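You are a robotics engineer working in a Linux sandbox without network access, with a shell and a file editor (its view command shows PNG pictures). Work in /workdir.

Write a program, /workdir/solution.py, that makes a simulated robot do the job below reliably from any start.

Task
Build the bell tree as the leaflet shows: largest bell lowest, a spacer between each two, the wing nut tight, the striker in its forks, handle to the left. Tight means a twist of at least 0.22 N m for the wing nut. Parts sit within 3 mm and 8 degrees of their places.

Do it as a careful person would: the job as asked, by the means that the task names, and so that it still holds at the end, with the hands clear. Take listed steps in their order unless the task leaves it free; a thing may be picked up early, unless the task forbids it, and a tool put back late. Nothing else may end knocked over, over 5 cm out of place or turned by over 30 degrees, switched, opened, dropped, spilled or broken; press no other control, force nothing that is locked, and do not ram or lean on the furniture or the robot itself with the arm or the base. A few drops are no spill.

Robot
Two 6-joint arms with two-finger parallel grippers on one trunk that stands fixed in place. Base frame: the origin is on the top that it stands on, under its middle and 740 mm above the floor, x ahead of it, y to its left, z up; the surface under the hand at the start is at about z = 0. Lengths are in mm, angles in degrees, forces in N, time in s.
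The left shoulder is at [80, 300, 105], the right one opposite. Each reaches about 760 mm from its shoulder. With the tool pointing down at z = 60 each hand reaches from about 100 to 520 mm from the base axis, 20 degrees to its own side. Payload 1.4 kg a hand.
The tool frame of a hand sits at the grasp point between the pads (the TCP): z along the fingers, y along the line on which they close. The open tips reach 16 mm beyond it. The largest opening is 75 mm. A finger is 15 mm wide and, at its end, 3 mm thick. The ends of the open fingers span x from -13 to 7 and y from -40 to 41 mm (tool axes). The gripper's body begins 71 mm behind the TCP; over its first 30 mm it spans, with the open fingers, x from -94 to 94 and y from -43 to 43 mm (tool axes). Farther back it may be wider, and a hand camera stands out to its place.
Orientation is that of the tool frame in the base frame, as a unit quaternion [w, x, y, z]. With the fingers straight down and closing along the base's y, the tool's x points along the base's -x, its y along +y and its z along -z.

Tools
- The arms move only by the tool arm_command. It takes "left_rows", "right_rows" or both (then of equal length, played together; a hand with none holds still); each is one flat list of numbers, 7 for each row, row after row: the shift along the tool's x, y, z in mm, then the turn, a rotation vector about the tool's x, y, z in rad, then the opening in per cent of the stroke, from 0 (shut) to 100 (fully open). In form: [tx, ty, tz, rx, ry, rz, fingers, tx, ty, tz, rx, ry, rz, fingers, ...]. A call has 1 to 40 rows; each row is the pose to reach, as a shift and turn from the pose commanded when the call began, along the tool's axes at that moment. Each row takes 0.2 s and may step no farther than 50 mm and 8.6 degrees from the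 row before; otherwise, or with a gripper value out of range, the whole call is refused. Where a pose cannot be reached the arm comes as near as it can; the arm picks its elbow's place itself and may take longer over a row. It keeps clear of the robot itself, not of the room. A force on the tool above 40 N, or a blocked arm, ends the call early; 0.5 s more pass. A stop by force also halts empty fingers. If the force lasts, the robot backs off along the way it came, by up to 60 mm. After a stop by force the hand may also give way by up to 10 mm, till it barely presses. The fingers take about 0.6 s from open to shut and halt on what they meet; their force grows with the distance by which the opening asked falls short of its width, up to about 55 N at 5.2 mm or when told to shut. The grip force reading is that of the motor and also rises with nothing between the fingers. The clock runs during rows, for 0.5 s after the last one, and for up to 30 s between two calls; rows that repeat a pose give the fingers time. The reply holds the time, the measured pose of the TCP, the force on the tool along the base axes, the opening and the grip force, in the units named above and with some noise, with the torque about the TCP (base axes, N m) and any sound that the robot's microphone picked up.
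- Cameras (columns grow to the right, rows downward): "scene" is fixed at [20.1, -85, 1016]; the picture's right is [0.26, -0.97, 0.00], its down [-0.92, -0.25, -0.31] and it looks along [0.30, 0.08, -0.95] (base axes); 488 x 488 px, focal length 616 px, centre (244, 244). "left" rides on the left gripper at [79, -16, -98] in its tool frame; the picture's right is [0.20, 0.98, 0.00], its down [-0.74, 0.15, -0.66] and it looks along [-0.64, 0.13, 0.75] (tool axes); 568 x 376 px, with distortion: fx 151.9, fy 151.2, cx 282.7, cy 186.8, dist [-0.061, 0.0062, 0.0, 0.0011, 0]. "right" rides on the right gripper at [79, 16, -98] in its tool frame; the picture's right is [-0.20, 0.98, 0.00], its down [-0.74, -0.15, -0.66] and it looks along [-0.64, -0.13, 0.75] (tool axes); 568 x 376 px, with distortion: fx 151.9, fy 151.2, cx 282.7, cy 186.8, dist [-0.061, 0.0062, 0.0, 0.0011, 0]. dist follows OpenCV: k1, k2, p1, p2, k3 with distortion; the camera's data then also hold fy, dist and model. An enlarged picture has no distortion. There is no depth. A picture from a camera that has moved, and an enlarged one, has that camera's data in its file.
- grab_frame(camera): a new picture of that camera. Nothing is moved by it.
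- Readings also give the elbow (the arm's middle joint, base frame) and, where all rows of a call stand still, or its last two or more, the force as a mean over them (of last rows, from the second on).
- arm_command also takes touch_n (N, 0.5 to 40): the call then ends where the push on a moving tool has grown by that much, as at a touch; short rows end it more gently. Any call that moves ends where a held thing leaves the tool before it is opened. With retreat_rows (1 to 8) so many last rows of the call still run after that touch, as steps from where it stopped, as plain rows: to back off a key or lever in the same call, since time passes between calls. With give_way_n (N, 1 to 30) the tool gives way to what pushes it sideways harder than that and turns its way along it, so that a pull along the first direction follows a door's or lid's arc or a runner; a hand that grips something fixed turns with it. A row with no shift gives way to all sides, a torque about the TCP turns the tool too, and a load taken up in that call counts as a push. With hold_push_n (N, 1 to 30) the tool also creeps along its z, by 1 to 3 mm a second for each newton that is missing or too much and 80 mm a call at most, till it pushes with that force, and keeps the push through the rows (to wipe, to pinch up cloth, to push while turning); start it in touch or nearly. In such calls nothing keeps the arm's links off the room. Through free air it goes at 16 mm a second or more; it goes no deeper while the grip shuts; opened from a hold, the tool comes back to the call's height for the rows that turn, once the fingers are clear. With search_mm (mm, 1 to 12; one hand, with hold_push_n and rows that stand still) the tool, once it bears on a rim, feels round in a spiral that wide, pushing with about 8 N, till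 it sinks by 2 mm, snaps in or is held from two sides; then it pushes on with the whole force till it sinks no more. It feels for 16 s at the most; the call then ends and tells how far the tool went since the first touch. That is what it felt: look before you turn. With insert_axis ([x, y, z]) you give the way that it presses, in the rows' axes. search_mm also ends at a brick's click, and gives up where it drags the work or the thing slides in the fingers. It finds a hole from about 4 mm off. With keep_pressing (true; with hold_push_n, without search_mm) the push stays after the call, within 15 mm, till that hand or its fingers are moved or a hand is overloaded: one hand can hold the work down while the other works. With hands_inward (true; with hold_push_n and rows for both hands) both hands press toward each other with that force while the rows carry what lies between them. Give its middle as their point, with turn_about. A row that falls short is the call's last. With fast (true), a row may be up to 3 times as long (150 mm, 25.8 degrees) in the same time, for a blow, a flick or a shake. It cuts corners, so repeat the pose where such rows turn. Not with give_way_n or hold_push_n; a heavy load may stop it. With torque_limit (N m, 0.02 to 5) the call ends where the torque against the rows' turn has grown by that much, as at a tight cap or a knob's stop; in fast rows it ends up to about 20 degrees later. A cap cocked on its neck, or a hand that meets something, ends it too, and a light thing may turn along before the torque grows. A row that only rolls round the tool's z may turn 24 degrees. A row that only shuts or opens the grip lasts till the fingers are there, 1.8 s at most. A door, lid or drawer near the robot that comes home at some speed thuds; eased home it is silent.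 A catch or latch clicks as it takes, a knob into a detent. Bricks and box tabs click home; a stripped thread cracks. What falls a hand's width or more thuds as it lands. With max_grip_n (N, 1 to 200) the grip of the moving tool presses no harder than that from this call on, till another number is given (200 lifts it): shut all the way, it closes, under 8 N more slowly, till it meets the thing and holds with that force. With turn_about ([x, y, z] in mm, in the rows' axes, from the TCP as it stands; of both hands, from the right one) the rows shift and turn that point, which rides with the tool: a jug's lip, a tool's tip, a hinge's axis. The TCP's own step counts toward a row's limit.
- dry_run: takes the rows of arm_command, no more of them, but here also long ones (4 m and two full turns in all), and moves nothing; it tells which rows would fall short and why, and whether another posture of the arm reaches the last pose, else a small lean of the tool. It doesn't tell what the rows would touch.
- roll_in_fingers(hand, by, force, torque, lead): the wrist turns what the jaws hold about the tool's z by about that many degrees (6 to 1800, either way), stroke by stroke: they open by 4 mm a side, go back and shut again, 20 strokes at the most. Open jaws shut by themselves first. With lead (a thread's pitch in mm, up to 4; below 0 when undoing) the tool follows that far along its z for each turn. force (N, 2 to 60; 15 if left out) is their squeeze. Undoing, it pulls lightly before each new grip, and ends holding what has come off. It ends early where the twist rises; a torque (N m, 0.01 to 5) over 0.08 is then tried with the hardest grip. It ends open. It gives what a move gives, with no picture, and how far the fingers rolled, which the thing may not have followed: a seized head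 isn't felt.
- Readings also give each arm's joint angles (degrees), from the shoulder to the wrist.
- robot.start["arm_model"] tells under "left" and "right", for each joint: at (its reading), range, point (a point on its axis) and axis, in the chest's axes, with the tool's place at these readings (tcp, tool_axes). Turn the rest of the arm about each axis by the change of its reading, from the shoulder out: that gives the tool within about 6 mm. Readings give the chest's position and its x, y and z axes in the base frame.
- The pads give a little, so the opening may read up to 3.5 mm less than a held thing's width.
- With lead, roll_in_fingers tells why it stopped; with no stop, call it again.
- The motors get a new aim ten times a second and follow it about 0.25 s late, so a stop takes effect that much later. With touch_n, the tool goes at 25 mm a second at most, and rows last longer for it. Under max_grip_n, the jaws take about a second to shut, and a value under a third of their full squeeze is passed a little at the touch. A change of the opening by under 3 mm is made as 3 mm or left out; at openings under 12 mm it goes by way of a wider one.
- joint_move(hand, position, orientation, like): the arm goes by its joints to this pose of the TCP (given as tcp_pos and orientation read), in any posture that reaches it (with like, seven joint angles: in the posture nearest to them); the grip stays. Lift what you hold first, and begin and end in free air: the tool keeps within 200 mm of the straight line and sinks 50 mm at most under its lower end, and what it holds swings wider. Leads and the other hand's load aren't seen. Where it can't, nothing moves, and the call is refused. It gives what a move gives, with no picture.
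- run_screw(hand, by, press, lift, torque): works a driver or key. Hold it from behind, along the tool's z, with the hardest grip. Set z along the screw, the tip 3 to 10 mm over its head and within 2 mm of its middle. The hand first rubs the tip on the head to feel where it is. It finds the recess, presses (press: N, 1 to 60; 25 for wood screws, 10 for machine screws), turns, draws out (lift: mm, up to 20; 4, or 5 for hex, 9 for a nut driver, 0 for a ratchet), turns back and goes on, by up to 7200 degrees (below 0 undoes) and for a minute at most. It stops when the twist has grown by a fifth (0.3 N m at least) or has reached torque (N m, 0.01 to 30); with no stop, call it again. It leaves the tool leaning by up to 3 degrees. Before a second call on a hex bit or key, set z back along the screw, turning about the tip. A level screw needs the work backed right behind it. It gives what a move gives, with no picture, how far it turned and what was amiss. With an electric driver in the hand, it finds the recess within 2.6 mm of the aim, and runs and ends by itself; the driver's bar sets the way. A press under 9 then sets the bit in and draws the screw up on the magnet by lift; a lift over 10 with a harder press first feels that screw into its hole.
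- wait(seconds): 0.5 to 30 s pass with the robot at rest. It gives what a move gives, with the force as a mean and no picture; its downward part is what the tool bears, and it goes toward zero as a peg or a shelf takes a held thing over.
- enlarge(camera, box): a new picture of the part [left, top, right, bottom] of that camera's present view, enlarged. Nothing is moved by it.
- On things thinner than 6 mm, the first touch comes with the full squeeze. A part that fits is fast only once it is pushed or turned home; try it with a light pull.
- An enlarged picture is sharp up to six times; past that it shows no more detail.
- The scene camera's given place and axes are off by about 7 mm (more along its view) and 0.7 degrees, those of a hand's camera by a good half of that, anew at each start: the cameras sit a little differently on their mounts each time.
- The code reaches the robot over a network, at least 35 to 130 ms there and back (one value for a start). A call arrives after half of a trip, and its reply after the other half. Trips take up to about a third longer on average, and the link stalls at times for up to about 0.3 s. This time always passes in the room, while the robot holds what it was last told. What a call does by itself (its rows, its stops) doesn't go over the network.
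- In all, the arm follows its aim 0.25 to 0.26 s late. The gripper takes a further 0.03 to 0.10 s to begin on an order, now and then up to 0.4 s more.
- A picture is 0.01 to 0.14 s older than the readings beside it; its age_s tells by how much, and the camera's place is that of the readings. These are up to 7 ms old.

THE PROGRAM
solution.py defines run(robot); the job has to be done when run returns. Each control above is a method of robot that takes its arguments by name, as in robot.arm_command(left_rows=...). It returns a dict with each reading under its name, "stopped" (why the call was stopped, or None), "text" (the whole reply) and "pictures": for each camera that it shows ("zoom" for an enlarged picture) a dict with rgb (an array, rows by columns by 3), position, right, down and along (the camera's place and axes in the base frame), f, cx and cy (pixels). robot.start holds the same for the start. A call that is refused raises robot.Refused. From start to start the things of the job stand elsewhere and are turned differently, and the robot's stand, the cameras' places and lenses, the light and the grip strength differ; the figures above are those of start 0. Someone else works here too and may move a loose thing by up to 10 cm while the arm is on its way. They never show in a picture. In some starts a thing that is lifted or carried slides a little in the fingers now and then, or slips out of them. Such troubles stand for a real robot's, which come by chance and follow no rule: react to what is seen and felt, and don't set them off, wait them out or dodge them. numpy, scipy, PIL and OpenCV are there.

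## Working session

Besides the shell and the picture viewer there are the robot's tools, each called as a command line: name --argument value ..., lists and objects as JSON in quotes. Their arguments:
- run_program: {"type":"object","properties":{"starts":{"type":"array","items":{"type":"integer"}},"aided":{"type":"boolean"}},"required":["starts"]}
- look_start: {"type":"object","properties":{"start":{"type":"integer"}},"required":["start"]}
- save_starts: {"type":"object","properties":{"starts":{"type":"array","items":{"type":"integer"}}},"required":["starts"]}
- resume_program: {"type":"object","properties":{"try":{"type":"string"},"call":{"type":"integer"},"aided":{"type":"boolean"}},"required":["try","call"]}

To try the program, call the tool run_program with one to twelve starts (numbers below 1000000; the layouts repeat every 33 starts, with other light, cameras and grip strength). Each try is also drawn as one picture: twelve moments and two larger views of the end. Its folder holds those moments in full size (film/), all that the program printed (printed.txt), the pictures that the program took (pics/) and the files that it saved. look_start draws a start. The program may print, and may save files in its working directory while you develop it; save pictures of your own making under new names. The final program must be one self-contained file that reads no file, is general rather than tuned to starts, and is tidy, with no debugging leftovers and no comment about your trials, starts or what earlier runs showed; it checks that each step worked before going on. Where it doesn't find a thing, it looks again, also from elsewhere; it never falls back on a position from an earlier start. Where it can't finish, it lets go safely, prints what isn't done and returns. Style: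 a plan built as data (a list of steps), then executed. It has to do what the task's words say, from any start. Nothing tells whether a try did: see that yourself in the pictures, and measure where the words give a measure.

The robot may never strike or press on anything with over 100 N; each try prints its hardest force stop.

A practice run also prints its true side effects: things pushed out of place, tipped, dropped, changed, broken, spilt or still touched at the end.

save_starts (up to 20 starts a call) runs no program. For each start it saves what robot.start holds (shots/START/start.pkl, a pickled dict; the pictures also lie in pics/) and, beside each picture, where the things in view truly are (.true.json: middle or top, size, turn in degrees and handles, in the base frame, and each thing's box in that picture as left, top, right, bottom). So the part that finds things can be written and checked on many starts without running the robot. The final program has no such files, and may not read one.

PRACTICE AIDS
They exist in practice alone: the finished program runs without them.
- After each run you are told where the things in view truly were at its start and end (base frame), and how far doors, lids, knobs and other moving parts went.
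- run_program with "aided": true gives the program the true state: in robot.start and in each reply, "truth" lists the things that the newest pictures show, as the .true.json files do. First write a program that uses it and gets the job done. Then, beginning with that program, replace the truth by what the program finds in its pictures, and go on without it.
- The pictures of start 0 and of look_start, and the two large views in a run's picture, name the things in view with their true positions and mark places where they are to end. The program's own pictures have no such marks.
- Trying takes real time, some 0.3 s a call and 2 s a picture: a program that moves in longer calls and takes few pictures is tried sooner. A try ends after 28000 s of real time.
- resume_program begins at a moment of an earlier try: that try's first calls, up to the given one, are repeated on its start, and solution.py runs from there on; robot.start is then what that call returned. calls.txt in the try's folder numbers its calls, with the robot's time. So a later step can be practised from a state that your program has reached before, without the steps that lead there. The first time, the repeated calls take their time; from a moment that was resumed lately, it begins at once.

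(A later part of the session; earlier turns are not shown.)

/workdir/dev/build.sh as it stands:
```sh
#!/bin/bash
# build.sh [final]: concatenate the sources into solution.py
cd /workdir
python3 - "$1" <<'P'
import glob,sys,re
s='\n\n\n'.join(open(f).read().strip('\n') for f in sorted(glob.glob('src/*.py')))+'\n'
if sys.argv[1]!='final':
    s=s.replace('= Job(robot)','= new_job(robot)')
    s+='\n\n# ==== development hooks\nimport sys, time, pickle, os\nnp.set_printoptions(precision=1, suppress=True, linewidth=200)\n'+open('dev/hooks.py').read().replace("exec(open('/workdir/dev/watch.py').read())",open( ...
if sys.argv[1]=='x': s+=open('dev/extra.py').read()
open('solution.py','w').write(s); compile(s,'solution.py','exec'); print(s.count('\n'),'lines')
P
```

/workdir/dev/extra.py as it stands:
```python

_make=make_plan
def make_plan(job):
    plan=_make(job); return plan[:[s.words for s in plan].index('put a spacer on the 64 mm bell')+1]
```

```bash
cd /workdir && cat src/k_job.py src/z_run.py
```

```text
# ---------------------------------------------------------------- handling the parts

FEELS = [(0, 0), (-1.2, 0), (1.5, 0), (-0.5, 1.6), (-0.5, -1.6), (-3, 0), (3, 0)]
ROD_END = block((-15, 15), (-15, 15), (-45, 25)) + ROD_TIP
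FORKS = block((-95, 80), (FORK_Y - 12, FORK_Y + 12), (PLATE[2], FORK_TOP))
GENTLE, FIRM = 12, 200  # N
TIGHT = 0.3  # N m beyond the twist of the running nut
NUT_HOLDS = {22.5: 15.0, 90.0: 41.0, 157.5: 15.0}  # the widths across flats of the hub and across the wings
NUT_SLACK = (0.5, 0.5, 3, 2, 2, 15)


def nut_places(height):
    return [Pose(ROD + Z * height, rot_z(yaw)) for yaw in range(0, 180, 20)]


def seat_at(stand, arm):
    """Where the seat of the part that an arm holds is, in the stand's axes from the foot of the rod."""
    return stand.inverse()(arm.load().pose(arm.part.seat * Z)) - ROD


def next_hold(yaw, high):
    """The highest heading at which the hand can take the nut, and its turn from the wings' direction."""
    return max((high + 4 - (high + 4 - yaw - turned) % 180, turned) for turned in NUT_HOLDS)


class Job:
    def __init__(self, robot):
        self.bench = Bench(robot)
        self.planner = Planner(self.bench)
        self.last_seen = None
        self.unchecked = None
        self.nut = None
        self.running_twists = [0.1]

    def holder(self):
        return next((arm for arm in self.bench.arms if arm.part), None)

    def loose(self, kind, width):
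        return [part for part in self.bench.parts if (part.kind, part.width) == (kind, width)]

    def move(self, arm, goal, **options):
        if not arm.go(goal, **options):
            raise Trouble(f'the {arm.hand} hand was stopped')
        if arm.part and not arm.holds():
            raise Trouble(f'the {arm.part} slipped')

    def release(self, arm, opening):
        part = arm.load()
        arm.part = None
        arm.grip(opening)
        arm.friction.doubt(0.5)
        return part

    def fetch(self, kind, width):
        """Get a part into a hand so that it can go to its place; gives the arm and the way."""
        for _ in range(12):
            arm = self.holder()
            if arm is None:
                self.pick(kind, width)
                continue
            way = self.planner.way(arm, arm.part, arm.held, arm.grasp.opening)[1] if arm.grasp.firm else None
            if way is not None:
                return arm, way
            self.put_down(arm)
        raise Trouble(f'no hand gets a good hold of the {kind}')

    def pick(self, kind, width):
        """Take a part of some kind, or do what has to be done before that."""
        if not self.loose(kind, width):
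            self.bench.survey(self.last_seen, lambda: self.loose(kind, width))
        parts, known = self.loose(kind, width), {}
        if not parts:
            raise Trouble(f'the {kind} is not found')
        ways = [(part, *self.planner.direct(part, known)) for part in parts]
        choice = best_of((merit, (part, grasp)) for part, merit, grasp in ways)[1]
        if choice:
            return self.take(*choice)
        for banks in ((0,), (-14, 14), (-23, 23)):
            for part in parts:
                grasp = self.planner.detour(part, known, banks)
                if grasp:
                    return self.take(part, grasp)
            for part in parts if banks == (0,) else []:
                way = self.planner.sweep_way(part)
                if way:
                    return self.sweep(part, *way)
        raise Trouble(f'no hand can get at the {parts[0]}')

    def confirm(self, arm, part):
        """Look at a loose part from near by; tells whether it is about where it was thought to be."""
        seen = self.bench.inspect(arm, [part], 16)
        if seen is None:
            self.bench.parts.remove(part)
            self.last_seen = part.pose.p
            return False
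        before, part.pose = part.pose, seen.pose
        return size(seen.pose(part.middle) - before(part.middle)) < 14 and size(turn_of(seen.pose.R @ before.R.T)) < 12

    def take(self, part, grasp):
        bench, arm = self.bench, grasp.arm
        bench.park(bench.other(arm))
        self.planner.failures.append(grasp.pose(part))
        if not self.planner.accepted(grasp, part):
            return
        arm.asked_opening = grasp.opening
        bench.travel(arm, grasp.pose(part, HOVER), within=3)
        if not self.confirm(arm, part):
            return
        for height in (HOVER / 2, 6):
            self.move(arm, grasp.pose(part, height), within=2.5)
            fit = refit(bench.look(arm, part.world(), 1.4), part, resting_slack(part), grasp.point)
            if fit.support < 0.5:
                raise Trouble(f'the {part} is no longer where it was')
            part.pose = fit.pose
        self.move(arm, grasp.pose(part), within=1.0, free=False)
        arm.grasp, before = grasp, arm.pose
        if pose_gap(before, grasp.pose(part)) > 5:
            raise Trouble(f'the {arm.hand} hand does not get to the {part}')
        if pose_gap(before, grasp.pose(part)) > 2:
            arm.relax()
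        arm.grip(0, max_grip_n=FIRM if grasp.firm else GENTLE)
        if not arm.holds():
            raise Trouble(f'the fingers missed the {part}')
        held = before.inverse() @ part.pose
        arm.part, arm.held = part, held.shifted(-held(grasp.point)[1] * Y)
        bench.parts.remove(part)
        arm.friction.doubt(0.5)
        self.move(arm, grasp.pose(part, HOVER))
        bench.sight_held(arm)
        self.planner.failures.pop()

    def bear_down(self, arm, pose):
        """Lower the hand to a pose, and a little below, till it bears on something."""
        for depth in (6, 12, 18, 24):
            self.move(arm, pose.shifted(-depth * Z), pace=8, free=False)
            if arm.pose(TIP)[2] - pose(TIP)[2] + depth > 4:
                break

    def put_down(self, arm):
        bench, part = self.bench, arm.part
        way = self.planner.table_way(arm, part, arm.held, arm.grasp.opening, {})
        way = way or next(self.planner.table_ways(arm, part, arm.held, arm.grasp.opening), None)
        if way is None:
            raise Trouble(f'there is no place to set the {part} down')
        tool, lying = way
        bench.travel(arm, tool.shifted(HOVER * Z))
        self.move(arm, tool.shifted(12 * Z), within=2)
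        self.bear_down(arm, tool)
        arm.relax()
        part = self.release(arm, arm.grasp.opening)
        part.pose = part.resting(part.pose(part.middle), lying.pose.R).pose
        bench.parts.append(part)
        self.move(arm, tool.shifted(HOVER * Z))
        self.confirm(arm, part)

    def sweep(self, part, arm, tool, shift):
        """Draw a round part that lies too far off for a grasp nearer, with the inside of a finger."""
        bench, before = self.bench, part.pose.p
        bench.park(bench.other(arm))
        arm.asked_opening = WIDE
        bench.travel(arm, tool.shifted(25 * Z), within=3)
        if self.confirm(arm, part) and joint_room(arm.solve(tool.shifted(part.pose.p - before))) > 1.5:
            tool = tool.shifted(part.pose.p - before)
            self.move(arm, tool.shifted(2 * Z), within=2, free=False)
            self.move(arm, tool.shifted(shift - 3 * Z), pace=6, free=False)
            part.pose = part.pose.shifted(0.85 * shift)
            self.move(arm, tool.shifted(0.85 * shift + 25 * Z))
            self.confirm(arm, part)

    def find_again(self, arm):
        """Look for the stand from farther off."""
        used = []
        for _ in range(4):
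            self.bench.view_from(arm, self.bench.stand.pose(STAND_MARKS), used)
            if self.bench.sight_stand(arm):
                return
        raise Trouble('the stand is not found')

    def approach(self, arm, hover, points):
        """Bring the hand to a pose that depends on the stand's, and give the stand's pose as seen from there."""
        bench = self.bench
        bench.park(bench.other(arm))
        bench.travel(arm, hover(bench.stand.pose), within=3)
        if arm.part:
            bench.sight_held(arm)
        seen = bench.sight_near(arm, points)
        if seen is None:
            self.find_again(arm)
            raise Trouble('the stand was not where it had been')
        return seen

    def feel_tip(self, arm, stand, heading, aside):
        """Line the held part up by sight with a point beside the rod's axis, and press it lightly down.

        Gives the stand's pose as last seen, and the height that the part has come to.
        """
        aside = rot_z(heading) @ [*aside, 0]
        for _ in range(4):
            self.move(arm, on_rod(stand.shifted(aside), arm.part, arm.held, heading, ROD_TOP + 4), within=0.8)
            stand = self.bench.sight_near(arm, ROD_END) or stand
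            if size(seat_at(stand.shifted(aside), arm)[:2]) < 0.9 + size(aside) / 4:
                break
        self.move(arm, on_rod(stand.shifted(aside), arm.part, arm.held, heading, ROD_TOP - 10), pace=4, free=False)
        return stand, seat_at(stand, arm)[2]

    def enter(self, arm, heading):
        """Set the held part on the rod's tip; gives the stand's pose as seen from there."""
        part, sunk = arm.part, ROD_TOP - 5.5
        stand = self.approach(arm, lambda stand: on_rod(stand, part, arm.held, heading, ROD_TOP + part.seat + 22), ROD_END)
        if part.kind == 'nut':
            stand, tip = self.feel_tip(arm, stand, heading, (0, 5))
            sunk = tip - 2.2
        for aside in FEELS:
            stand, height = self.feel_tip(arm, stand, heading, aside)
            if height < sunk:
                return stand
        raise Trouble(f'the {part} does not go on the rod')

    def wobble(self, arm, stand, heading):
        """Rock the held part once round the rod under a light push, so that an edge that has caught comes free."""
        height, forward = seat_at(stand, arm)[2] - 6, rot_z(heading) @ X
        centred, poses = on_rod(stand, arm.part, arm.held, heading, height), []
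        for angle in range(0, 400, 30):
            out = 3 * rot_z(heading + angle) @ X
            poses.append(centred.turned(turn(np.cross(Z, out + forward)), stand(ROD + Z * height)).shifted(out - forward))
        arm.follow([q for q in map(arm.solve, poses) if joint_room(q) > 0], free=False)

    def lead_down(self, arm, stand, heading, end):
        """Lead the held part down the rod by stretches, to a height."""
        catches = 0
        while catches < 4:
            height = max(seat_at(stand, arm)[2] - 24, end)
            self.move(arm, on_rod(stand, arm.part, arm.held, heading, height), pace=12, free=False)
            if seat_at(stand, arm)[2] > height + 7:
                catches += 1
                self.wobble(arm, stand, heading)
            elif height == end:
                return
        if seat_at(stand, arm)[2] > min(end + 20, THREAD_FOOT - 6):
            raise Trouble(f'the {arm.part} sticks on the rod')
        arm.relax()

    def back_off(self, arm):
        self.move(arm, arm.pose @ Pose(-HOVER * Z))

    def stack(self, kind, width):
        stand = self.bench.stand
        if self.unchecked is None:
            arm, (heading, drop) = self.fetch(kind, width)
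            self.lead_down(arm, self.enter(arm, heading), heading, stand.level() + drop)
            self.unchecked = arm, self.release(arm, arm.grasp.opening - 3)
            self.back_off(arm)
        part = self.check(lambda part: [stand.place_for(part)], (0.5, 0.5, 2, 1, 1, 0.01))
        stand.stack.append(part)

    def check(self, places, slack, across=None):
        """Make sure that the part that was last let go at the stand is at one of some places in the stand's frame.

        A long part is looked at across its direction.
        """
        bench, (arm, part), used = self.bench, self.unchecked, []
        for attempt in range(3):
            if attempt or across is not None:
                bench.view_from(arm, bench.stand.pose(places(part)[0](part.points[::7])), used, across)
            pose = bench.sight_fitted(arm, part, places(part), slack)
            if pose:
                part.pose, self.unchecked = pose, None
                bench.fitted.append(part)
                return part
        self.unchecked, self.last_seen = None, bench.stand.pose.p
        raise Trouble(f'the {part} is not in its place')

    def start_nut(self):
        if self.unchecked is None:
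            arm, (first, last) = self.fetch('nut', 0)
            stand = self.enter(arm, first)
            poses = [on_rod(stand, arm.part, arm.held, heading, NUT_START - 4) for heading in np.arange(first, last - 1, -5)]
            arm.follow([arm.solve(pose) for pose in poses], free=False)
            arm.relax()
            self.unchecked = arm, self.release(arm, WIDE)
            self.back_off(arm)
        self.nut = self.check(lambda nut: nut_places(NUT_START), NUT_SLACK)

    def swing(self, arm, centre, lean, end, step, **options):
        """Turn the hand about the rod till it has some heading."""
        start = end + wrap(heading_of(arm.pose) - end)
        headings = np.linspace(start, end, int(abs(end - start) // step) + 2)[1:]
        path = [arm.solve(pinch(centre, 5, heading, lean)) for heading in headings]
        if min(map(joint_room, path)) < 0:
            raise Trouble('the hand cannot turn that far')
        return arm.follow(path, **options)

    def follow_nut(self, arm, trust=0):
        """Set the nut's pose right by a look. The turn that it should have is kept if the look is within trust of it."""
        bench, nut = self.bench, self.nut
        expected = bench.stand.pose.inverse() @ nut.pose
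        near = [Pose(ROD + Z * expected.p[2], rot_z(expected.yaw + turned)) for turned in (0, 10, -10)]
        for places in (near, nut_places(expected.p[2]), nut_places(NUT_START) + nut_places(THREAD_FOOT + 1)):
            pose = bench.sight_fitted(arm, nut, places, NUT_SLACK, 0.6)
            if pose:
                yaw = nut.pose.yaw if abs(wrap(pose.yaw - nut.pose.yaw, 180)) < trust else pose.yaw
                nut.pose = Pose(pose.p, rot_z(yaw))
                return
        raise Trouble('the nut is not seen on the rod')

    def tighten_nut(self):
        bench, nut, way = self.bench, self.nut, self.planner.turning_way(self.nut)
        if way is None:
            raise Trouble('no hand has room to turn the nut')
        arm, lean, low, high = way
        arm.asked_opening = WIDE
        self.approach(arm, lambda stand: pinch(stand(ROD_TIP), 5, high - 10, lean) @ Pose(-HOVER * Z), ROD_END)
        self.follow_nut(arm)
        self.move(arm, pinch(nut.pose(8 * Z), 5, high - 10, lean))
        for stroke in range(60):
            self.swing(arm, nut.pose(8 * Z), lean, next_hold(nut.pose.yaw, high)[0], 7)
            self.follow_nut(arm, 18 * bool(stroke))
            (start, turned), centre = next_hold(nut.pose.yaw, high), nut.pose(8 * Z)
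            self.swing(arm, centre, lean, start, 7)
            arm.settle(pinch(centre, 5, start, lean), 1.8, 2)
            if abs(arm.grip(0, max_grip_n=FIRM) - NUT_HOLDS[turned]) > 2.5:
                raise Trouble('the fingers missed the nut')
            tight = self.turn_nut(arm, centre, lean, low) and abs(arm.opening - NUT_HOLDS[turned]) < 2.5
            heading = heading_of(arm.pose)
            nut.pose = Pose(nut.pose.p + Z * PITCH * wrap(heading - start) / 360, rot_z(heading - turned))
            arm.relax()
            arm.grip(WIDE)
            if tight:
                self.back_off(arm)
                return
        raise Trouble('the nut does not come tight')

    def turn_nut(self, arm, centre, lean, low):
        """Turn the gripped nut on, down to some heading at most; tells whether it has come tight.

        It is turned in one go till the twist rises, and from there by small steps for as long as the twist lasts.
        """
        for _ in range(4):
            if self.swing(arm, centre, lean, low, 3, free=False, torque_limit=0.2):
                self.running_twists.append(arm.twist())
                break
            twists = [0.0]
            for heading in np.arange(low + wrap(heading_of(arm.pose) - low) - 3, low - 2, -3):
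                arm.follow([arm.solve(pinch(centre, 5, heading, lean))], hold=2, free=False)
                twists.append(arm.twist() - np.median(self.running_twists))
                if min(twists[-2:]) > TIGHT - 0.04 and twists[-1] > TIGHT or twists[-1] > 1.5 * TIGHT:
                    return True
                if len(twists) > 4 and np.mean(twists[-4:]) < 0.06:
                    break
            else:
                break
        return False

    def lay_striker(self):
        bench = self.bench
        if self.unchecked is None:
            arm, roll = self.fetch('striker', 0)
            stand = self.approach(arm, lambda stand: in_forks(stand, arm.held, roll, HOVER), FORKS)
            self.move(arm, in_forks(stand, arm.held, roll, 16), within=1.5)
            bench.sight_held(arm)
            stand = bench.sight_near(arm, FORKS) or stand
            self.move(arm, in_forks(stand, arm.held, roll, 8), within=1.0)
            self.move(arm, in_forks(stand, arm.held, roll, 1.0), free=False)
            if arm.settle(in_forks(stand, arm.held, roll, 1.0), 1.2, 2) > 1.5:
                arm.relax()
            self.unchecked = arm, self.release(arm, arm.grasp.opening - 9)
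            self.move(arm, arm.pose.shifted(stand.R @ rot_x(roll) @ Z * HOVER), pace=10)
        places = [Pose(STRIKER_PLACE + dx * X, rot_x(roll)) for dx in (0, 8, -8) for roll in (30, 0)]
        striker = self.check(lambda part: places, (5, 1, 0.7, 15, 0.5, 1), bench.stand.pose.R[:, 0])
        if abs(bench.stand.pose.inverse()(striker.pose.p)[0] - STRIKER_PLACE[0]) > 2.0:
            bench.fitted.remove(striker)
            bench.parts.append(striker)
            raise Trouble('the striker lies too far to one side')

    def clear_hands(self):
        for arm in self.bench.arms:
            self.bench.park(arm)

    def let_go(self):
        """Set down what a hand still holds."""
        if self.holder():
            self.put_down(self.holder())

    def recover(self):
        """After a step has failed: note a lost part, and lead the hands into the clear."""
        for arm in self.bench.arms:
            arm.rest()
            if self.bench.stand is None:
                continue
            at_rod = size((arm.pose(TIP) - self.bench.stand.pose(ROD))[:2]) < 30
            if arm.part and not arm.holds():
                part = self.release(arm, arm.grasp.opening)
                self.last_seen = part.pose.p * [1, 1, 0]
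                self.unchecked = (arm, part) if size((part.pose.p - self.bench.stand.pose.p)[:2]) < 90 else None
            if arm.part:
                rise = (ROD_TOP + 22 if at_rod else HOVER) - arm.load().world()[:, 2].min()
                arm.go(arm.pose.shifted(max(rise, 0) * Z), pace=15, free=False)
                continue
            arm.grip(max(arm.asked_opening, min(arm.opening + 15, STROKE)))
            if at_rod and arm.pose.p[2] < ROD_TOP + 45:
                arm.go(arm.pose @ Pose(-HOVER * Z))
            elif arm.pose.p[2] < 60:
                arm.go(arm.pose.shifted(HOVER * Z))
# ---------------------------------------------------------------- the plan

Step = collections.namedtuple('Step', 'words action arguments', defaults=[()])
ATTEMPTS = 6


def make_plan(job):
    bench = job.bench
    plan = [Step('raise the hands', bench.raise_hands),
            Step('find the stand', bench.find_stand),
            Step('learn where the hands truly are', bench.calibrate_arms),
            Step('find the parts', bench.find_parts)]
    for width in BELL_WIDTHS:
        plan.append(Step(f'put the {width} mm bell on the rod', job.stack, ('bell', width)))
        if width != BELL_WIDTHS[-1]:
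            plan.append(Step(f'put a spacer on the {width} mm bell', job.stack, ('spacer', 0)))
    return plan + [Step('start the wing nut on the thread', job.start_nut),
                   Step('turn the wing nut tight', job.tighten_nut),
                   Step('lay the striker in its forks', job.lay_striker),
                   Step('take the hands away', job.clear_hands)]


def carry_out(job, step, troubles):
    """Try a step till it has worked; gives None, or what stood in its way the last time."""
    for _ in range(ATTEMPTS):
        try:
            step.action(*step.arguments)
            return None
        except troubles as trouble:
            reason = str(trouble)
        with contextlib.suppress(*troubles):
            job.recover()
    return reason


def run(robot):
    job, troubles = Job(robot), (Trouble, robot.Refused)
    plan = make_plan(job)
    for number, step in enumerate(plan):
        reason = carry_out(job, step, troubles)
        if reason:
            for action in (job.let_go, job.clear_hands):
                carry_out(job, Step('', action), troubles)
            print(f'Stopped: {reason}. Not done: ' + '; '.join(left.words for left in plan[number:]) + '.')
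            return
    print('The bell tree is built.')
```

```bash
cd /workdir && dev/build.sh && cat dev/hooks.py | head -120 && cat dev/sum.sh dev/res.sh
```

```text
2517 lines
class Proxy:
    def __init__(s,r): s._r=r; s.n=0; s.t=0; s.start=r.start; s.Refused=r.Refused; s.truth={}
    def __getattr__(s,name):
        f=getattr(s._r,name)
        def g(**k):
            out=f(**k); s.n+=1; s.t=out.get('t',s.t) or s.t
            if out.get('stopped'): log('STOP',out['stopped'][:110])
            for l in out['text'].split('\n')*(name!='dry_run'):
                if any(w in l.lower() for w in ('sound','thud','crack','click','short','could not','cannot')) and not l.startswith('stopped'): log('TEXT',l[:50],l[50:130])
            if out.get('truth'): s.truth=out['truth']
            return out
        return g
P=None; NPIC=[0]; DEPTH=[0]
LOG=open('log.txt','w',buffering=1)
def log(*a): print('%d %.0fs'%(P.n,P.t),' '*DEPTH[0]+' '.join(fmt(x) for x in a),file=LOG)
def fmt(x):
    if isinstance(x,Pose): return '<%s y%.0f t%.0f>'%(x.p,x.yaw,x.tilt)
    if isinstance(x,Part): return '%s%s'%(x,fmt(x.pose))
    if isinstance(x,Arm): return x.hand
    if isinstance(x,Fit): return 'fit%s %.2f/%d'%(fmt(x.pose),x.support,x.count)
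    if isinstance(x,float): return '%.2f'%x
    if isinstance(x,(list,tuple)): return '['+' '.join(fmt(y) for y in x[:4])+('..' if len(x)>4 else '')+']'
    if isinstance(x,View): return 'view'
    return str(x)[:90]
def draw(view,pieces,pose,im=None):
    if im is None:
        im=view.rgb[:,:,::-1].copy(); im[view.hidden>0]=im[view.hidden>0]*0.8+[50,0,50]; im=im.clip(0,255).astype(np.uint8).copy()
    for piece,_,u,n in trace(view,pieces,pose):
        off,st=edge_offsets(view,piece.edge,u,n,2)
        for a,o,t in zip(u,off,st): cv2.circle(im,tuple(int(round(v)) for v in a),1,(0,255,0) if t>.03 and abs(o)<1.2 else (0,0,255),-1)
    return im
FITS=[]
_fit_outline=fit_outline
def fit_outline(views,pieces,*a,**k):
    f=_fit_outline(views,pieces,*a,**k)
    if not hasattr(views[0],'coarse'): FITS.append((views,pieces,f))
    return f
_shrunk=View.shrunk
def shrunk(s,f):
    v=_shrunk(s,f); v.coarse=True; return v
View.shrunk=shrunk
def flush(tag):
    by={}
    for views,pieces,f in FITS:
        for v in views:
            v=getattr(v,'parent',v); key=(id(v),pieces[0].edge,len(pieces[0].points)//50)
            if key not in by or f.support*min(f.count,25)+.5*(len(pieces)-len(by[key][1]))>=by[key][2].support*min(by[key][2].count,25)-.3: by[key]=(v,pieces,f)
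    ims={}
    for (i,_,_),(v,pieces,f) in by.items():
        first=i not in ims; ims[i]=draw(v,pieces,f.pose,ims.get(i)); cv2.putText(ims[i],'%.2f/%d'%(f.support,f.count),(5,370-(0 if first else 16)),0,.5,(0,0,255))
    for im in ims.values(): NPIC[0]+=1; cv2.imwrite('d%04d_%03d_%s.jpg'%(P.n,NPIC[0],tag),im)
    out=['%.2f/%d'%(f.support,f.count) for v,p,f in by.values()]; FITS.clear(); return ' '.join(out)
def watch(owner,name,enter=False,args=True):
    f=getattr(owner,name,None) if owner else globals().get(name)
    if f is None: return
    def g(*a,**k):
        t=time.process_time(); shown=[x for x in a[1 if owner else 0:] if not isinstance(x,Bench)] if args else []
        if enter: log('>',name,*shown)
        DEPTH[0]+=1
        try: r=f(*a,**k)
        except Trouble as e: DEPTH[0]-=1; log('TROUBLE in',name,e,flush(name)); raise
        DEPTH[0]-=1; dt=time.process_time()-t
        if not enter or r is not None or FITS: log(name,*([] if enter else shown),'->',r,flush(name),'cpu %.0f'%dt if dt>2 else '')
        return r
    if owner: setattr(owner,name,g)
    else: globals()[name]=g
exec(open('/workdir/dev/watch.py').read())
_run=run
def run(robot):
    global P
    P=Proxy(robot); t=time.process_time()
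    try: _run(P)
    except SystemExit: pass
    finally: log('END cpu %.0f'%(time.process_time()-t))
#!/bin/bash
# sum.sh RUN: steps and troubles
for d in /workdir/runs/$1_start*; do echo "== $(basename $d)"; grep -E "STEP (find the parts|put the 96|start|turn|lay|take)|TROUBLE|STOP|TEXT|GAVE|> put_down|> sweep|> recover|wobble|END|missing \[\[" $d/log.txt | grep -v "would fall short" | cut -c1-${2:-130} | awk '{k=$0; sub(/^[0-9]+ [0-9]+s +/,"",k); sub(/ [0-9.]+\/[0-9]+.*/,"",k); if(k==p){n++}else{if(n)print "   (x" n+1 ")"; n=0; print}; p=k}' | grep -v "> recover"; done
#!/bin/bash
# res.sh RUN_startK CALL
printf '/workdir/runs/%s/snap%04d.pkl' $1 $2 > /workdir/dev/resume.txt; ls $(cat /workdir/dev/resume.txt)
```

run_program --starts '[139,140,141,142,143,144,146,147,148,149,150,151]'

```text
start 139: the program ran to its end; ended at 1604 s after 1108 calls; force stops 0; side effects: none; picture: runs/049_start139/film.png
truly, at the start (base frame, mm): bell tree stand middle [338.0, -158.0, 89.0], turned -114.0 degrees; cup bell middle [556.0, -193.0, 18.0], turned -139.0 degrees; spacer middle [225.0, -39.0, 5.0], turned -31.0 degrees; cup bell middle [148.0, 134.0, 17.0], turned -11.0 degrees; spacer middle [266.0, 29.0, 5.0], turned -19.0 degrees; cup bell middle [562.0, -343.0, 16.0], turned -45.0 degrees; spacer middle [118.0, -159.0, 5.0], turned -179.0 degrees; cup bell middle [411.0, 52.0, 15.0], turned -37.0 degrees; spacer middle [145.0, -13.0, 5.0], turned -38.0 degrees; cup bell middle [689.0, -291.0, 14.0], turned -61.0 degrees; spacer middle [93.0, -18.0, 5.0], turned -65.0 degrees; cup bell middle [477.0, -263.0, 13.0], turned -177.0 degrees; striker middle [458.0, -404.0, 7.0], turned -46.0 degrees; wing nut middle [134.0, -74.0, 11.0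], turned -20.0 degrees; leaflet middle [633.0, 52.0, 133.0], turned -44.0 degrees
truly, at the end (base frame, mm): bell tree stand middle [338.0, -158.0, 89.0], turned -114.0 degrees; cup bell middle [350.0, -164.0, 43.0], turned -145.0 degrees; cup bell middle [350.0, -163.0, 65.0], turned -57.0 degrees; cup bell middle [350.0, -164.0, 87.0], turned -40.0 degrees; cup bell middle [350.0, -164.0, 109.0], turned -86.0 degrees; cup bell middle [349.0, -163.0, 131.0], turned -85.0 degrees; cup bell middle [350.0, -163.0, 153.0], turned -159.0 degrees; striker middle [294.0, -129.0, 32.0], turned -114.0 degrees; wing nut middle [350.0, -163.0, 176.0], turned 169.0 degrees
The bell tree is built.

start 140: the program ran to its end; ended at 2045 s after 1312 calls; force stops 0; side effects: none; picture: runs/049_start140/film.png
truly, at the start (base frame, mm): bell tree stand middle [340.0, -129.0, 89.0], turned -134.0 degrees; cup bell middle [548.0, -174.0, 18.0], turned 142.0 degrees; spacer middle [247.0, 25.0, 5.0], turned -20.0 degrees; cup bell middle [237.0, 194.0, 17.0], turned -50.0 degrees; spacer middle [195.0, -183.0, 5.0], turned -20.0 degrees; cup bell middle [573.0, -347.0, 16.0], turned 126.0 degrees; spacer middle [99.0, -53.0, 5.0], turned -32.0 degrees; cup bell middle [318.0, 81.0, 15.0], turned 96.0 degrees; spacer middle [152.0, -68.0, 5.0], turned 68.0 degrees; cup bell middle [681.0, -256.0, 14.0], turned -35.0 degrees; spacer middle [66.0, 29.0, 5.0], turned -43.0 degrees; cup bell middle [473.0, -253.0, 13.0], turned -65.0 degrees; striker middle [432.0, -364.0, 7.0], turned -60.0 degrees; wing nut middle [155.0, 30.0, 11.0], turned -34.0 degrees; leaflet middle [589.0, 126.0, 133.0], turned -45.0 degrees
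truly, at the end (base frame, mm): bell tree stand middle [340.0, -129.0, 89.0], turned -134.0 degrees; cup bell middle [350.0, -138.0, 43.0], turned 140.0 degrees; spacer middle [350.0, -137.0, 108.0], turned -16.0 degrees; cup bell middle [350.0, -138.0, 65.0], turned -87.0 degrees; cup bell middle [351.0, -138.0, 87.0], turned 142.0 degrees; cup bell middle [351.0, -138.0, 109.0], turned 40.0 degrees; cup bell middle [351.0, -139.0, 131.0], turned -61.0 degrees; cup bell middle [351.0, -138.0, 153.0], turned -74.0 degrees; striker middle [311.0, -84.0, 32.0], turned -134.0 degrees; wing nut middle [350.0, -138.0, 176.0], turned 179.0 degrees; leaflet middle [589.0, 126.0, 133.0], turned -45.0 degrees
Stopped: the striker is not found. Not done: lay the striker in its forks; take the hands away.

start 141: the program ran to its end; ended at 1686 s after 1219 calls; force stops 0; side effects: none; picture: runs/049_start141/film.png
truly, at the start (base frame, mm): bell tree stand middle [336.0, 4.0, 89.0], turned -12.0 degrees; cup bell middle [404.0, -166.0, 18.0], turned -105.0 degrees; spacer middle [193.0, 156.0, 5.0], turned -117.0 degrees; cup bell middle [435.0, 331.0, 17.0], turned -88.0 degrees; spacer middle [193.0, 110.0, 5.0], turned -87.0 degrees; cup bell middle [306.0, -299.0, 16.0], turned -82.0 degrees; spacer middle [211.0, 237.0, 5.0], turned -122.0 degrees; cup bell middle [426.0, 188.0, 15.0], turned -161.0 degrees; spacer middle [125.0, 208.0, 5.0], turned -70.0 degrees; cup bell middle [480.0, -303.0, 14.0], turned -35.0 degrees; spacer middle [310.0, 371.0, 5.0], turned -117.0 degrees; cup bell middle [296.0, -198.0, 13.0], turned -89.0 degrees; striker middle [173.0, -99.0, 7.0], turned -75.0 degrees; wing nut middle [308.0, 162.0,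 11.0], turned -85.0 degrees; leaflet middle [623.0, 51.0, 133.0], turned -96.0 degrees
truly, at the end (base frame, mm): bell tree stand middle [336.0, 4.0, 89.0], turned -12.0 degrees; cup bell middle [339.0, 17.0, 43.0], turned -161.0 degrees; cup bell middle [339.0, 17.0, 65.0], turned -154.0 degrees; cup bell middle [339.0, 17.0, 87.0], turned -54.0 degrees; cup bell middle [339.0, 17.0, 109.0], turned 134.0 degrees; cup bell middle [339.0, 17.0, 131.0], turned -11.0 degrees; spacer middle [340.0, 17.0, 128.0], turned 176.0 degrees; cup bell middle [339.0, 17.0, 153.0], turned -68.0 degrees; striker middle [317.0, -46.0, 32.0], turned -12.0 degrees; wing nut middle [339.0, 17.0, 176.0], turned -100.0 degrees
The bell tree is built.

start 142: the program ran to its end; ended at 1623 s after 1168 calls; force stops 0; side effects: none; picture: runs/049_start142/film.png
truly, at the start (base frame, mm): bell tree stand middle [313.0, -189.0, 89.0], turned 148.0 degrees; cup bell middle [553.0, -164.0, 18.0], turned -50.0 degrees; spacer middle [220.0, -82.0, 5.0], turned -174.0 degrees; cup bell middle [202.0, 148.0, 17.0], turned 145.0 degrees; spacer middle [155.0, -212.0, 5.0], turned -38.0 degrees; cup bell middle [574.0, -334.0, 16.0], turned -42.0 degrees; spacer middle [253.0, 0.0, 5.0], turned -49.0 degrees; cup bell middle [301.0, 55.0, 15.0], turned -49.0 degrees; spacer middle [70.0, -131.0, 5.0], turned -69.0 degrees; cup bell middle [650.0, -253.0, 14.0], turned -143.0 degrees; spacer middle [153.0, -33.0, 5.0], turned -71.0 degrees; cup bell middle [483.0, -278.0, 13.0], turned -61.0 degrees; striker middle [418.0, -380.0, 7.0], turned -33.0 degrees; wing nut middle [211.0, 28.0, 11.0], turned -11.0 degrees; leaflet middle [548.0, 136.0, 133.0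], turned -54.0 degrees
truly, at the end (base frame, mm): bell tree stand middle [313.0, -189.0, 89.0], turned 148.0 degrees; cup bell middle [306.0, -201.0, 43.0], turned -68.0 degrees; cup bell middle [306.0, -201.0, 65.0], turned 70.0 degrees; cup bell middle [306.0, -200.0, 87.0], turned -42.0 degrees; spacer middle [306.0, -201.0, 108.0], turned -160.0 degrees; cup bell middle [306.0, -201.0, 109.0], turned -40.0 degrees; cup bell middle [306.0, -201.0, 131.0], turned -156.0 degrees; cup bell middle [307.0, -201.0, 153.0], turned -61.0 degrees; striker middle [347.0, -149.0, 32.0], turned 148.0 degrees; wing nut middle [306.0, -201.0, 176.0], turned 23.0 degrees; leaflet middle [548.0, 136.0, 133.0], turned -54.0 degrees
The bell tree is built.

start 143: the program ran to its end; ended at 720 s after 339 calls; force stops 0; side effects: none; picture: runs/049_start143/film.png
truly, at the start (base frame, mm): bell tree stand middle [232.0, 1.0, 89.0], turned -105.0 degrees; cup bell middle [428.0, -136.0, 18.0], turned -4.0 degrees; spacer middle [347.0, 1.0, 5.0], turned -99.0 degrees; cup bell middle [489.0, 310.0, 17.0], turned -56.0 degrees; spacer middle [344.0, 144.0, 5.0], turned -96.0 degrees; cup bell middle [312.0, -303.0, 16.0], turned -92.0 degrees; spacer middle [211.0, 211.0, 5.0], turned -93.0 degrees; cup bell middle [441.0, 132.0, 15.0], turned -5.0 degrees; spacer middle [268.0, 223.0, 5.0], turned -114.0 degrees; cup bell middle [463.0, -265.0, 14.0], turned -70.0 degrees; spacer middle [322.0, 230.0, 5.0], turned -103.0 degrees; cup bell middle [324.0, -155.0, 13.0], turned -109.0 degrees; striker middle [150.0, -216.0, 7.0], turned -80.0 degrees; wing nut middle [282.0, 156.0, 11.0], turned -107.0 degrees; leaflet middle [637.0, -44.0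, 133.0], turned -85.0 degrees
truly, at the end (base frame, mm): bell tree stand middle [232.0, 1.0, 89.0], turned -105.0 degrees; cup bell middle [245.0, -2.0, 44.0], turned 33.0 degrees; spacer middle [347.0, 1.0, 5.0], turned -99.0 degrees; cup bell middle [489.0, 310.0, 17.0], turned -56.0 degrees; spacer middle [344.0, 144.0, 5.0], turned -96.0 degrees; cup bell middle [312.0, -303.0, 16.0], turned -92.0 degrees; spacer middle [211.0, 211.0, 5.0], turned -93.0 degrees; cup bell middle [441.0, 132.0, 15.0], turned -5.0 degrees; spacer middle [268.0, 223.0, 5.0], turned -114.0 degrees; cup bell middle [463.0, -265.0, 14.0], turned -70.0 degrees; spacer middle [322.0, 230.0, 5.0], turned -103.0 degrees; cup bell middle [324.0, -155.0, 13.0], turned -109.0 degrees; striker middle [150.0, -216.0, 7.0], turned -80.0 degrees; wing nut middle [282.0, 156.0, 11.0], turned -107.0 degrees
Stopped: the bell is not found. Not done: put the 96 mm bell on the rod; put a spacer on the 96 mm bell; put the 88 mm bell on the rod; put a spacer on the 88 mm bell; put the 80 mm bell on the rod; put a spacer on the 80 mm bell; put the 72 mm bell on the rod; put a spacer on the 72 mm bell; put the 64 mm bell on the rod; put a spacer on the 64 mm bell; put the 56 mm bell on the rod; start the wing nut on the thread; turn the wing nut tight; lay the striker in its forks; take the hands away.

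start 144: the program ran to its end; ended at 1563 s after 1055 calls; force stops 0; side effects: none; picture: runs/049_start144/film.png
truly, at the start (base frame, mm): bell tree stand middle [245.0, -59.0, 89.0], turned -67.0 degrees; cup bell middle [429.0, -235.0, 18.0], turned -100.0 degrees; spacer middle [199.0, 90.0, 5.0], turned 94.0 degrees; cup bell middle [342.0, 277.0, 17.0], turned -98.0 degrees; spacer middle [267.0, 128.0, 5.0], turned -63.0 degrees; cup bell middle [306.0, -339.0, 16.0], turned -90.0 degrees; spacer middle [371.0, 61.0, 5.0], turned -60.0 degrees; cup bell middle [445.0, 136.0, 15.0], turned -100.0 degrees; spacer middle [118.0, 116.0, 5.0], turned -89.0 degrees; cup bell middle [467.0, -363.0, 14.0], turned -64.0 degrees; spacer middle [162.0, 318.0, 5.0], turned 2.0 degrees; cup bell middle [313.0, -220.0, 13.0], turned -85.0 degrees; striker middle [220.0, -283.0, 7.0], turned -84.0 degrees; wing nut middle [324.0, 101.0, 11.0], turned -95.0 degrees; leaflet middle [633.0, -42.0, 133.0], turned -85.0 degrees
truly, at the end (base frame, mm): bell tree stand middle [245.0, -59.0, 89.0], turned -67.0 degrees; cup bell middle [258.0, -54.0, 43.0], turned -70.0 degrees; cup bell middle [258.0, -54.0, 65.0], turned 180.0 degrees; cup bell middle [257.0, -54.0, 87.0], turned -57.0 degrees; spacer middle [258.0, -54.0, 129.0], turned -148.0 degrees; cup bell middle [258.0, -54.0, 109.0], turned 165.0 degrees; cup bell middle [258.0, -54.0, 131.0], turned -20.0 degrees; cup bell middle [257.0, -54.0, 153.0], turned -40.0 degrees; striker middle [195.0, -74.0, 32.0], turned -67.0 degrees; wing nut middle [257.0, -54.0, 176.0], turned -59.0 degrees
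The bell tree is built.

start 146: the program ran to its end; ended at 1442 s after 978 calls; force stops 0; side effects: none; picture: runs/049_start146/film.png
truly, at the start (base frame, mm): bell tree stand middle [392.0, -124.0, 89.0], turned 23.0 degrees; cup bell middle [605.0, -189.0, 18.0], turned -46.0 degrees; spacer middle [223.0, -196.0, 5.0], turned -9.0 degrees; cup bell middle [211.0, 131.0, 17.0], turned -36.0 degrees; spacer middle [216.0, -47.0, 5.0], turned -69.0 degrees; cup bell middle [584.0, -367.0, 16.0], turned -44.0 degrees; spacer middle [197.0, -117.0, 5.0], turned -24.0 degrees; cup bell middle [370.0, 95.0, 15.0], turned -23.0 degrees; spacer middle [79.0, -56.0, 5.0], turned 121.0 degrees; cup bell middle [662.0, -318.0, 14.0], turned -45.0 degrees; spacer middle [122.0, 96.0, 5.0], turned -49.0 degrees; cup bell middle [486.0, -264.0, 13.0], turned -47.0 degrees; striker middle [329.0, -389.0, 7.0], turned -8.0 degrees; wing nut middle [247.0, -19.0, 11.0], turned -52.0 degrees; leaflet middle [664.0, -12.0, 133.0], turned -44.0 degrees
truly, at the end (base frame, mm): bell tree stand middle [392.0, -125.0, 89.0], turned 23.0 degrees; cup bell middle [387.0, -112.0, 43.0], turned -47.0 degrees; cup bell middle [387.0, -112.0, 65.0], turned -104.0 degrees; cup bell middle [387.0, -112.0, 87.0], turned -18.0 degrees; cup bell middle [387.0, -113.0, 109.0], turned -63.0 degrees; cup bell middle [387.0, -113.0, 131.0], turned -71.0 degrees; cup bell middle [387.0, -112.0, 153.0], turned -45.0 degrees; striker middle [407.0, -176.0, 32.0], turned 23.0 degrees; wing nut middle [387.0, -112.0, 176.0], turned 177.0 degrees
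The bell tree is built.

start 147: the program ran to its end; ended at 1509 s after 1062 calls; force stops 0; side effects: none; picture: runs/049_start147/film.png
truly, at the start (base frame, mm): bell tree stand middle [349.0, -166.0, 89.0], turned -62.0 degrees; cup bell middle [598.0, -185.0, 18.0], turned -42.0 degrees; spacer middle [176.0, -174.0, 5.0], turned -93.0 degrees; cup bell middle [243.0, 157.0, 17.0], turned 155.0 degrees; spacer middle [172.0, 33.0, 5.0], turned -49.0 degrees; cup bell middle [562.0, -343.0, 16.0], turned -45.0 degrees; spacer middle [73.0, -62.0, 5.0], turned -47.0 degrees; cup bell middle [309.0, 20.0, 15.0], turned -59.0 degrees; spacer middle [87.0, -136.0, 5.0], turned -20.0 degrees; cup bell middle [644.0, -290.0, 14.0], turned -31.0 degrees; spacer middle [124.0, 52.0, 5.0], turned -163.0 degrees; cup bell middle [497.0, -283.0, 13.0], turned -50.0 degrees; striker middle [380.0, -415.0, 7.0], turned -63.0 degrees; wing nut middle [249.0, -39.0, 11.0], turned -51.0 degrees; leaflet middle [650.0, 39.0, 133.0], turned -38.0 degrees
truly, at the end (base frame, mm): bell tree stand middle [349.0, -166.0, 89.0], turned -62.0 degrees; cup bell middle [362.0, -159.0, 43.0], turned -58.0 degrees; cup bell middle [362.0, -159.0, 65.0], turned 99.0 degrees; cup bell middle [361.0, -160.0, 87.0], turned -109.0 degrees; cup bell middle [361.0, -160.0, 109.0], turned -52.0 degrees; cup bell middle [361.0, -160.0, 131.0], turned -32.0 degrees; cup bell middle [361.0, -160.0, 153.0], turned -153.0 degrees; striker middle [300.0, -185.0, 32.0], turned -61.0 degrees; wing nut middle [361.0, -160.0, 176.0], turned -176.0 degrees
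The bell tree is built.

start 148: the program ran to its end; ended at 1715 s after 1220 calls; force stops 0; side effects: none; picture: runs/049_start148/film.png
truly, at the start (base frame, mm): bell tree stand middle [373.0, 12.0, 89.0], turned -62.0 degrees; cup bell middle [440.0, -201.0, 18.0], turned -95.0 degrees; spacer middle [153.0, 14.0, 5.0], turned -58.0 degrees; cup bell middle [472.0, 321.0, 17.0], turned -83.0 degrees; cup bell middle [304.0, -309.0, 16.0], turned -89.0 degrees; spacer middle [183.0, 118.0, 5.0], turned -118.0 degrees; cup bell middle [408.0, 213.0, 15.0], turned -88.0 degrees; cup bell middle [430.0, -305.0, 14.0], turned -90.0 degrees; spacer middle [152.0, 279.0, 5.0], turned -166.0 degrees; cup bell middle [336.0, -160.0, 13.0], turned -111.0 degrees; striker middle [146.0, -112.0, 7.0], turned -73.0 degrees; wing nut middle [308.0, 265.0, 11.0], turned -69.0 degrees; leaflet middle [625.0, -87.0, 133.0], turned -92.0 degrees
truly, at the end (base frame, mm): bell tree stand middle [373.0, 12.0, 89.0], turned -63.0 degrees; cup bell middle [385.0, 18.0, 43.0], turned -51.0 degrees; cup bell middle [385.0, 18.0, 65.0], turned -143.0 degrees; cup bell middle [385.0, 18.0, 87.0], turned -57.0 degrees; cup bell middle [385.0, 18.0, 109.0], turned -152.0 degrees; cup bell middle [385.0, 19.0, 131.0], turned -60.0 degrees; cup bell middle [385.0, 18.0, 153.0], turned -83.0 degrees; striker middle [323.0, -5.0, 32.0], turned -63.0 degrees; wing nut middle [385.0, 18.0, 176.0], turned -49.0 degrees; leaflet middle [625.0, -87.0, 133.0], turned -92.0 degrees
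The bell tree is built.

start 149: the program ran to its end; ended at 1382 s after 952 calls; force stops 0; side effects: none; picture: runs/049_start149/film.png
truly, at the start (base frame, mm): bell tree stand middle [288.0, -15.0, 89.0], turned 45.0 degrees; cup bell middle [400.0, -190.0, 18.0], turned -90.0 degrees; spacer middle [275.0, 186.0, 5.0], turned -92.0 degrees; cup bell middle [348.0, 333.0, 17.0], turned -82.0 degrees; spacer middle [127.0, 111.0, 5.0], turned -59.0 degrees; cup bell middle [305.0, -304.0, 16.0], turned -90.0 degrees; spacer middle [245.0, 127.0, 5.0], turned -102.0 degrees; cup bell middle [390.0, 161.0, 15.0], turned -43.0 degrees; spacer middle [189.0, 321.0, 5.0], turned 179.0 degrees; cup bell middle [414.0, -351.0, 14.0], turned -66.0 degrees; spacer middle [230.0, 331.0, 5.0], turned -90.0 degrees; cup bell middle [305.0, -215.0, 13.0], turned -95.0 degrees; striker middle [196.0, -257.0, 7.0], turned -79.0 degrees; wing nut middle [172.0, 176.0, 11.0], turned -77.0 degrees; leaflet middle [581.0, 17.0, 133.0], turned -92.0 degrees
truly, at the end (base frame, mm): bell tree stand middle [288.0, -15.0, 89.0], turned 45.0 degrees; cup bell middle [280.0, -6.0, 43.0], turned -67.0 degrees; cup bell middle [279.0, -5.0, 65.0], turned -134.0 degrees; cup bell middle [279.0, -5.0, 87.0], turned -46.0 degrees; cup bell middle [279.0, -6.0, 109.0], turned -100.0 degrees; cup bell middle [279.0, -5.0, 131.0], turned -29.0 degrees; cup bell middle [279.0, -6.0, 153.0], turned -57.0 degrees; striker middle [321.0, -56.0, 32.0], turned 45.0 degrees; wing nut middle [279.0, -5.0, 176.0], turned -126.0 degrees
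The bell tree is built.

start 150: the program ran to its end; ended at 1539 s after 1065 calls; force stops 0; side effects: none; picture: runs/049_start150/film.png
truly, at the start (base frame, mm): bell tree stand middle [321.0, -141.0, 89.0], turned -123.0 degrees; cup bell middle [579.0, -184.0, 18.0], turned -28.0 degrees; spacer middle [186.0, -103.0, 5.0], turned -26.0 degrees; cup bell middle [164.0, 140.0, 17.0], turned -120.0 degrees; spacer middle [116.0, -178.0, 5.0], turned 84.0 degrees; cup bell middle [562.0, -343.0, 16.0], turned -45.0 degrees; spacer middle [126.0, -111.0, 5.0], turned -38.0 degrees; cup bell middle [307.0, 77.0, 15.0], turned -70.0 degrees; spacer middle [103.0, -37.0, 5.0], turned -61.0 degrees; cup bell middle [641.0, -297.0, 14.0], turned -48.0 degrees; spacer middle [121.0, 53.0, 5.0], turned -47.0 degrees; cup bell middle [490.0, -270.0, 13.0], turned -45.0 degrees; striker middle [291.0, -370.0, 7.0], turned -84.0 degrees; wing nut middle [250.0, -9.0, 11.0], turned -47.0 degrees; leaflet middle [621.0, 67.0, 133.0], turned -51.0 degrees
truly, at the end (base frame, mm): bell tree stand middle [321.0, -141.0, 89.0], turned -123.0 degrees; cup bell middle [332.0, -149.0, 43.0], turned -29.0 degrees; cup bell middle [332.0, -148.0, 65.0], turned 168.0 degrees; cup bell middle [332.0, -148.0, 87.0], turned -38.0 degrees; cup bell middle [332.0, -148.0, 109.0], turned -134.0 degrees; cup bell middle [332.0, -148.0, 131.0], turned -57.0 degrees; cup bell middle [332.0, -148.0, 153.0], turned -33.0 degrees; striker middle [280.0, -106.0, 32.0], turned -122.0 degrees; wing nut middle [332.0, -148.0, 176.0], turned -70.0 degrees
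The bell tree is built.

start 151: the program ran to its end; ended at 1673 s after 1133 calls; force stops 0; side effects: none; picture: runs/049_start151/film.png
truly, at the start (base frame, mm): bell tree stand middle [324.0, 196.0, 89.0], turned 138.0 degrees; cup bell middle [469.0, -8.0, 18.0], turned -92.0 degrees; cup bell middle [392.0, 536.0, 17.0], turned -86.0 degrees; spacer middle [150.0, 379.0, 5.0], turned -62.0 degrees; cup bell middle [314.0, -85.0, 16.0], turned -96.0 degrees; spacer middle [375.0, 438.0, 5.0], turned -59.0 degrees; cup bell middle [397.0, 371.0, 15.0], turned -89.0 degrees; spacer middle [160.0, 512.0, 5.0], turned -120.0 degrees; cup bell middle [480.0, -128.0, 14.0], turned -115.0 degrees; spacer middle [307.0, 536.0, 5.0], turned -60.0 degrees; cup bell middle [324.0, 23.0, 13.0], turned -83.0 degrees; striker middle [151.0, -36.0, 7.0], turned -84.0 degrees; wing nut middle [304.0, 397.0, 11.0], turned -113.0 degrees; leaflet middle [579.0, 274.0, 133.0], turned -85.0 degrees
truly, at the end (base frame, mm): bell tree stand middle [324.0, 196.0, 89.0], turned 138.0 degrees; cup bell middle [316.0, 185.0, 43.0], turned -96.0 degrees; cup bell middle [316.0, 186.0, 65.0], turned -111.0 degrees; cup bell middle [315.0, 186.0, 87.0], turned -81.0 degrees; spacer middle [316.0, 185.0, 66.0], turned 178.0 degrees; cup bell middle [315.0, 185.0, 109.0], turned -137.0 degrees; cup bell middle [316.0, 186.0, 131.0], turned -126.0 degrees; spacer middle [315.0, 185.0, 87.0], turned -113.0 degrees; cup bell middle [316.0, 186.0, 153.0], turned -132.0 degrees; striker middle [366.0, 229.0, 32.0], turned 137.0 degrees; wing nut middle [315.0, 186.0, 176.0], turned 126.0 degrees; leaflet middle [579.0, 274.0, 133.0], turned -85.0 degrees
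The bell tree is built.
```

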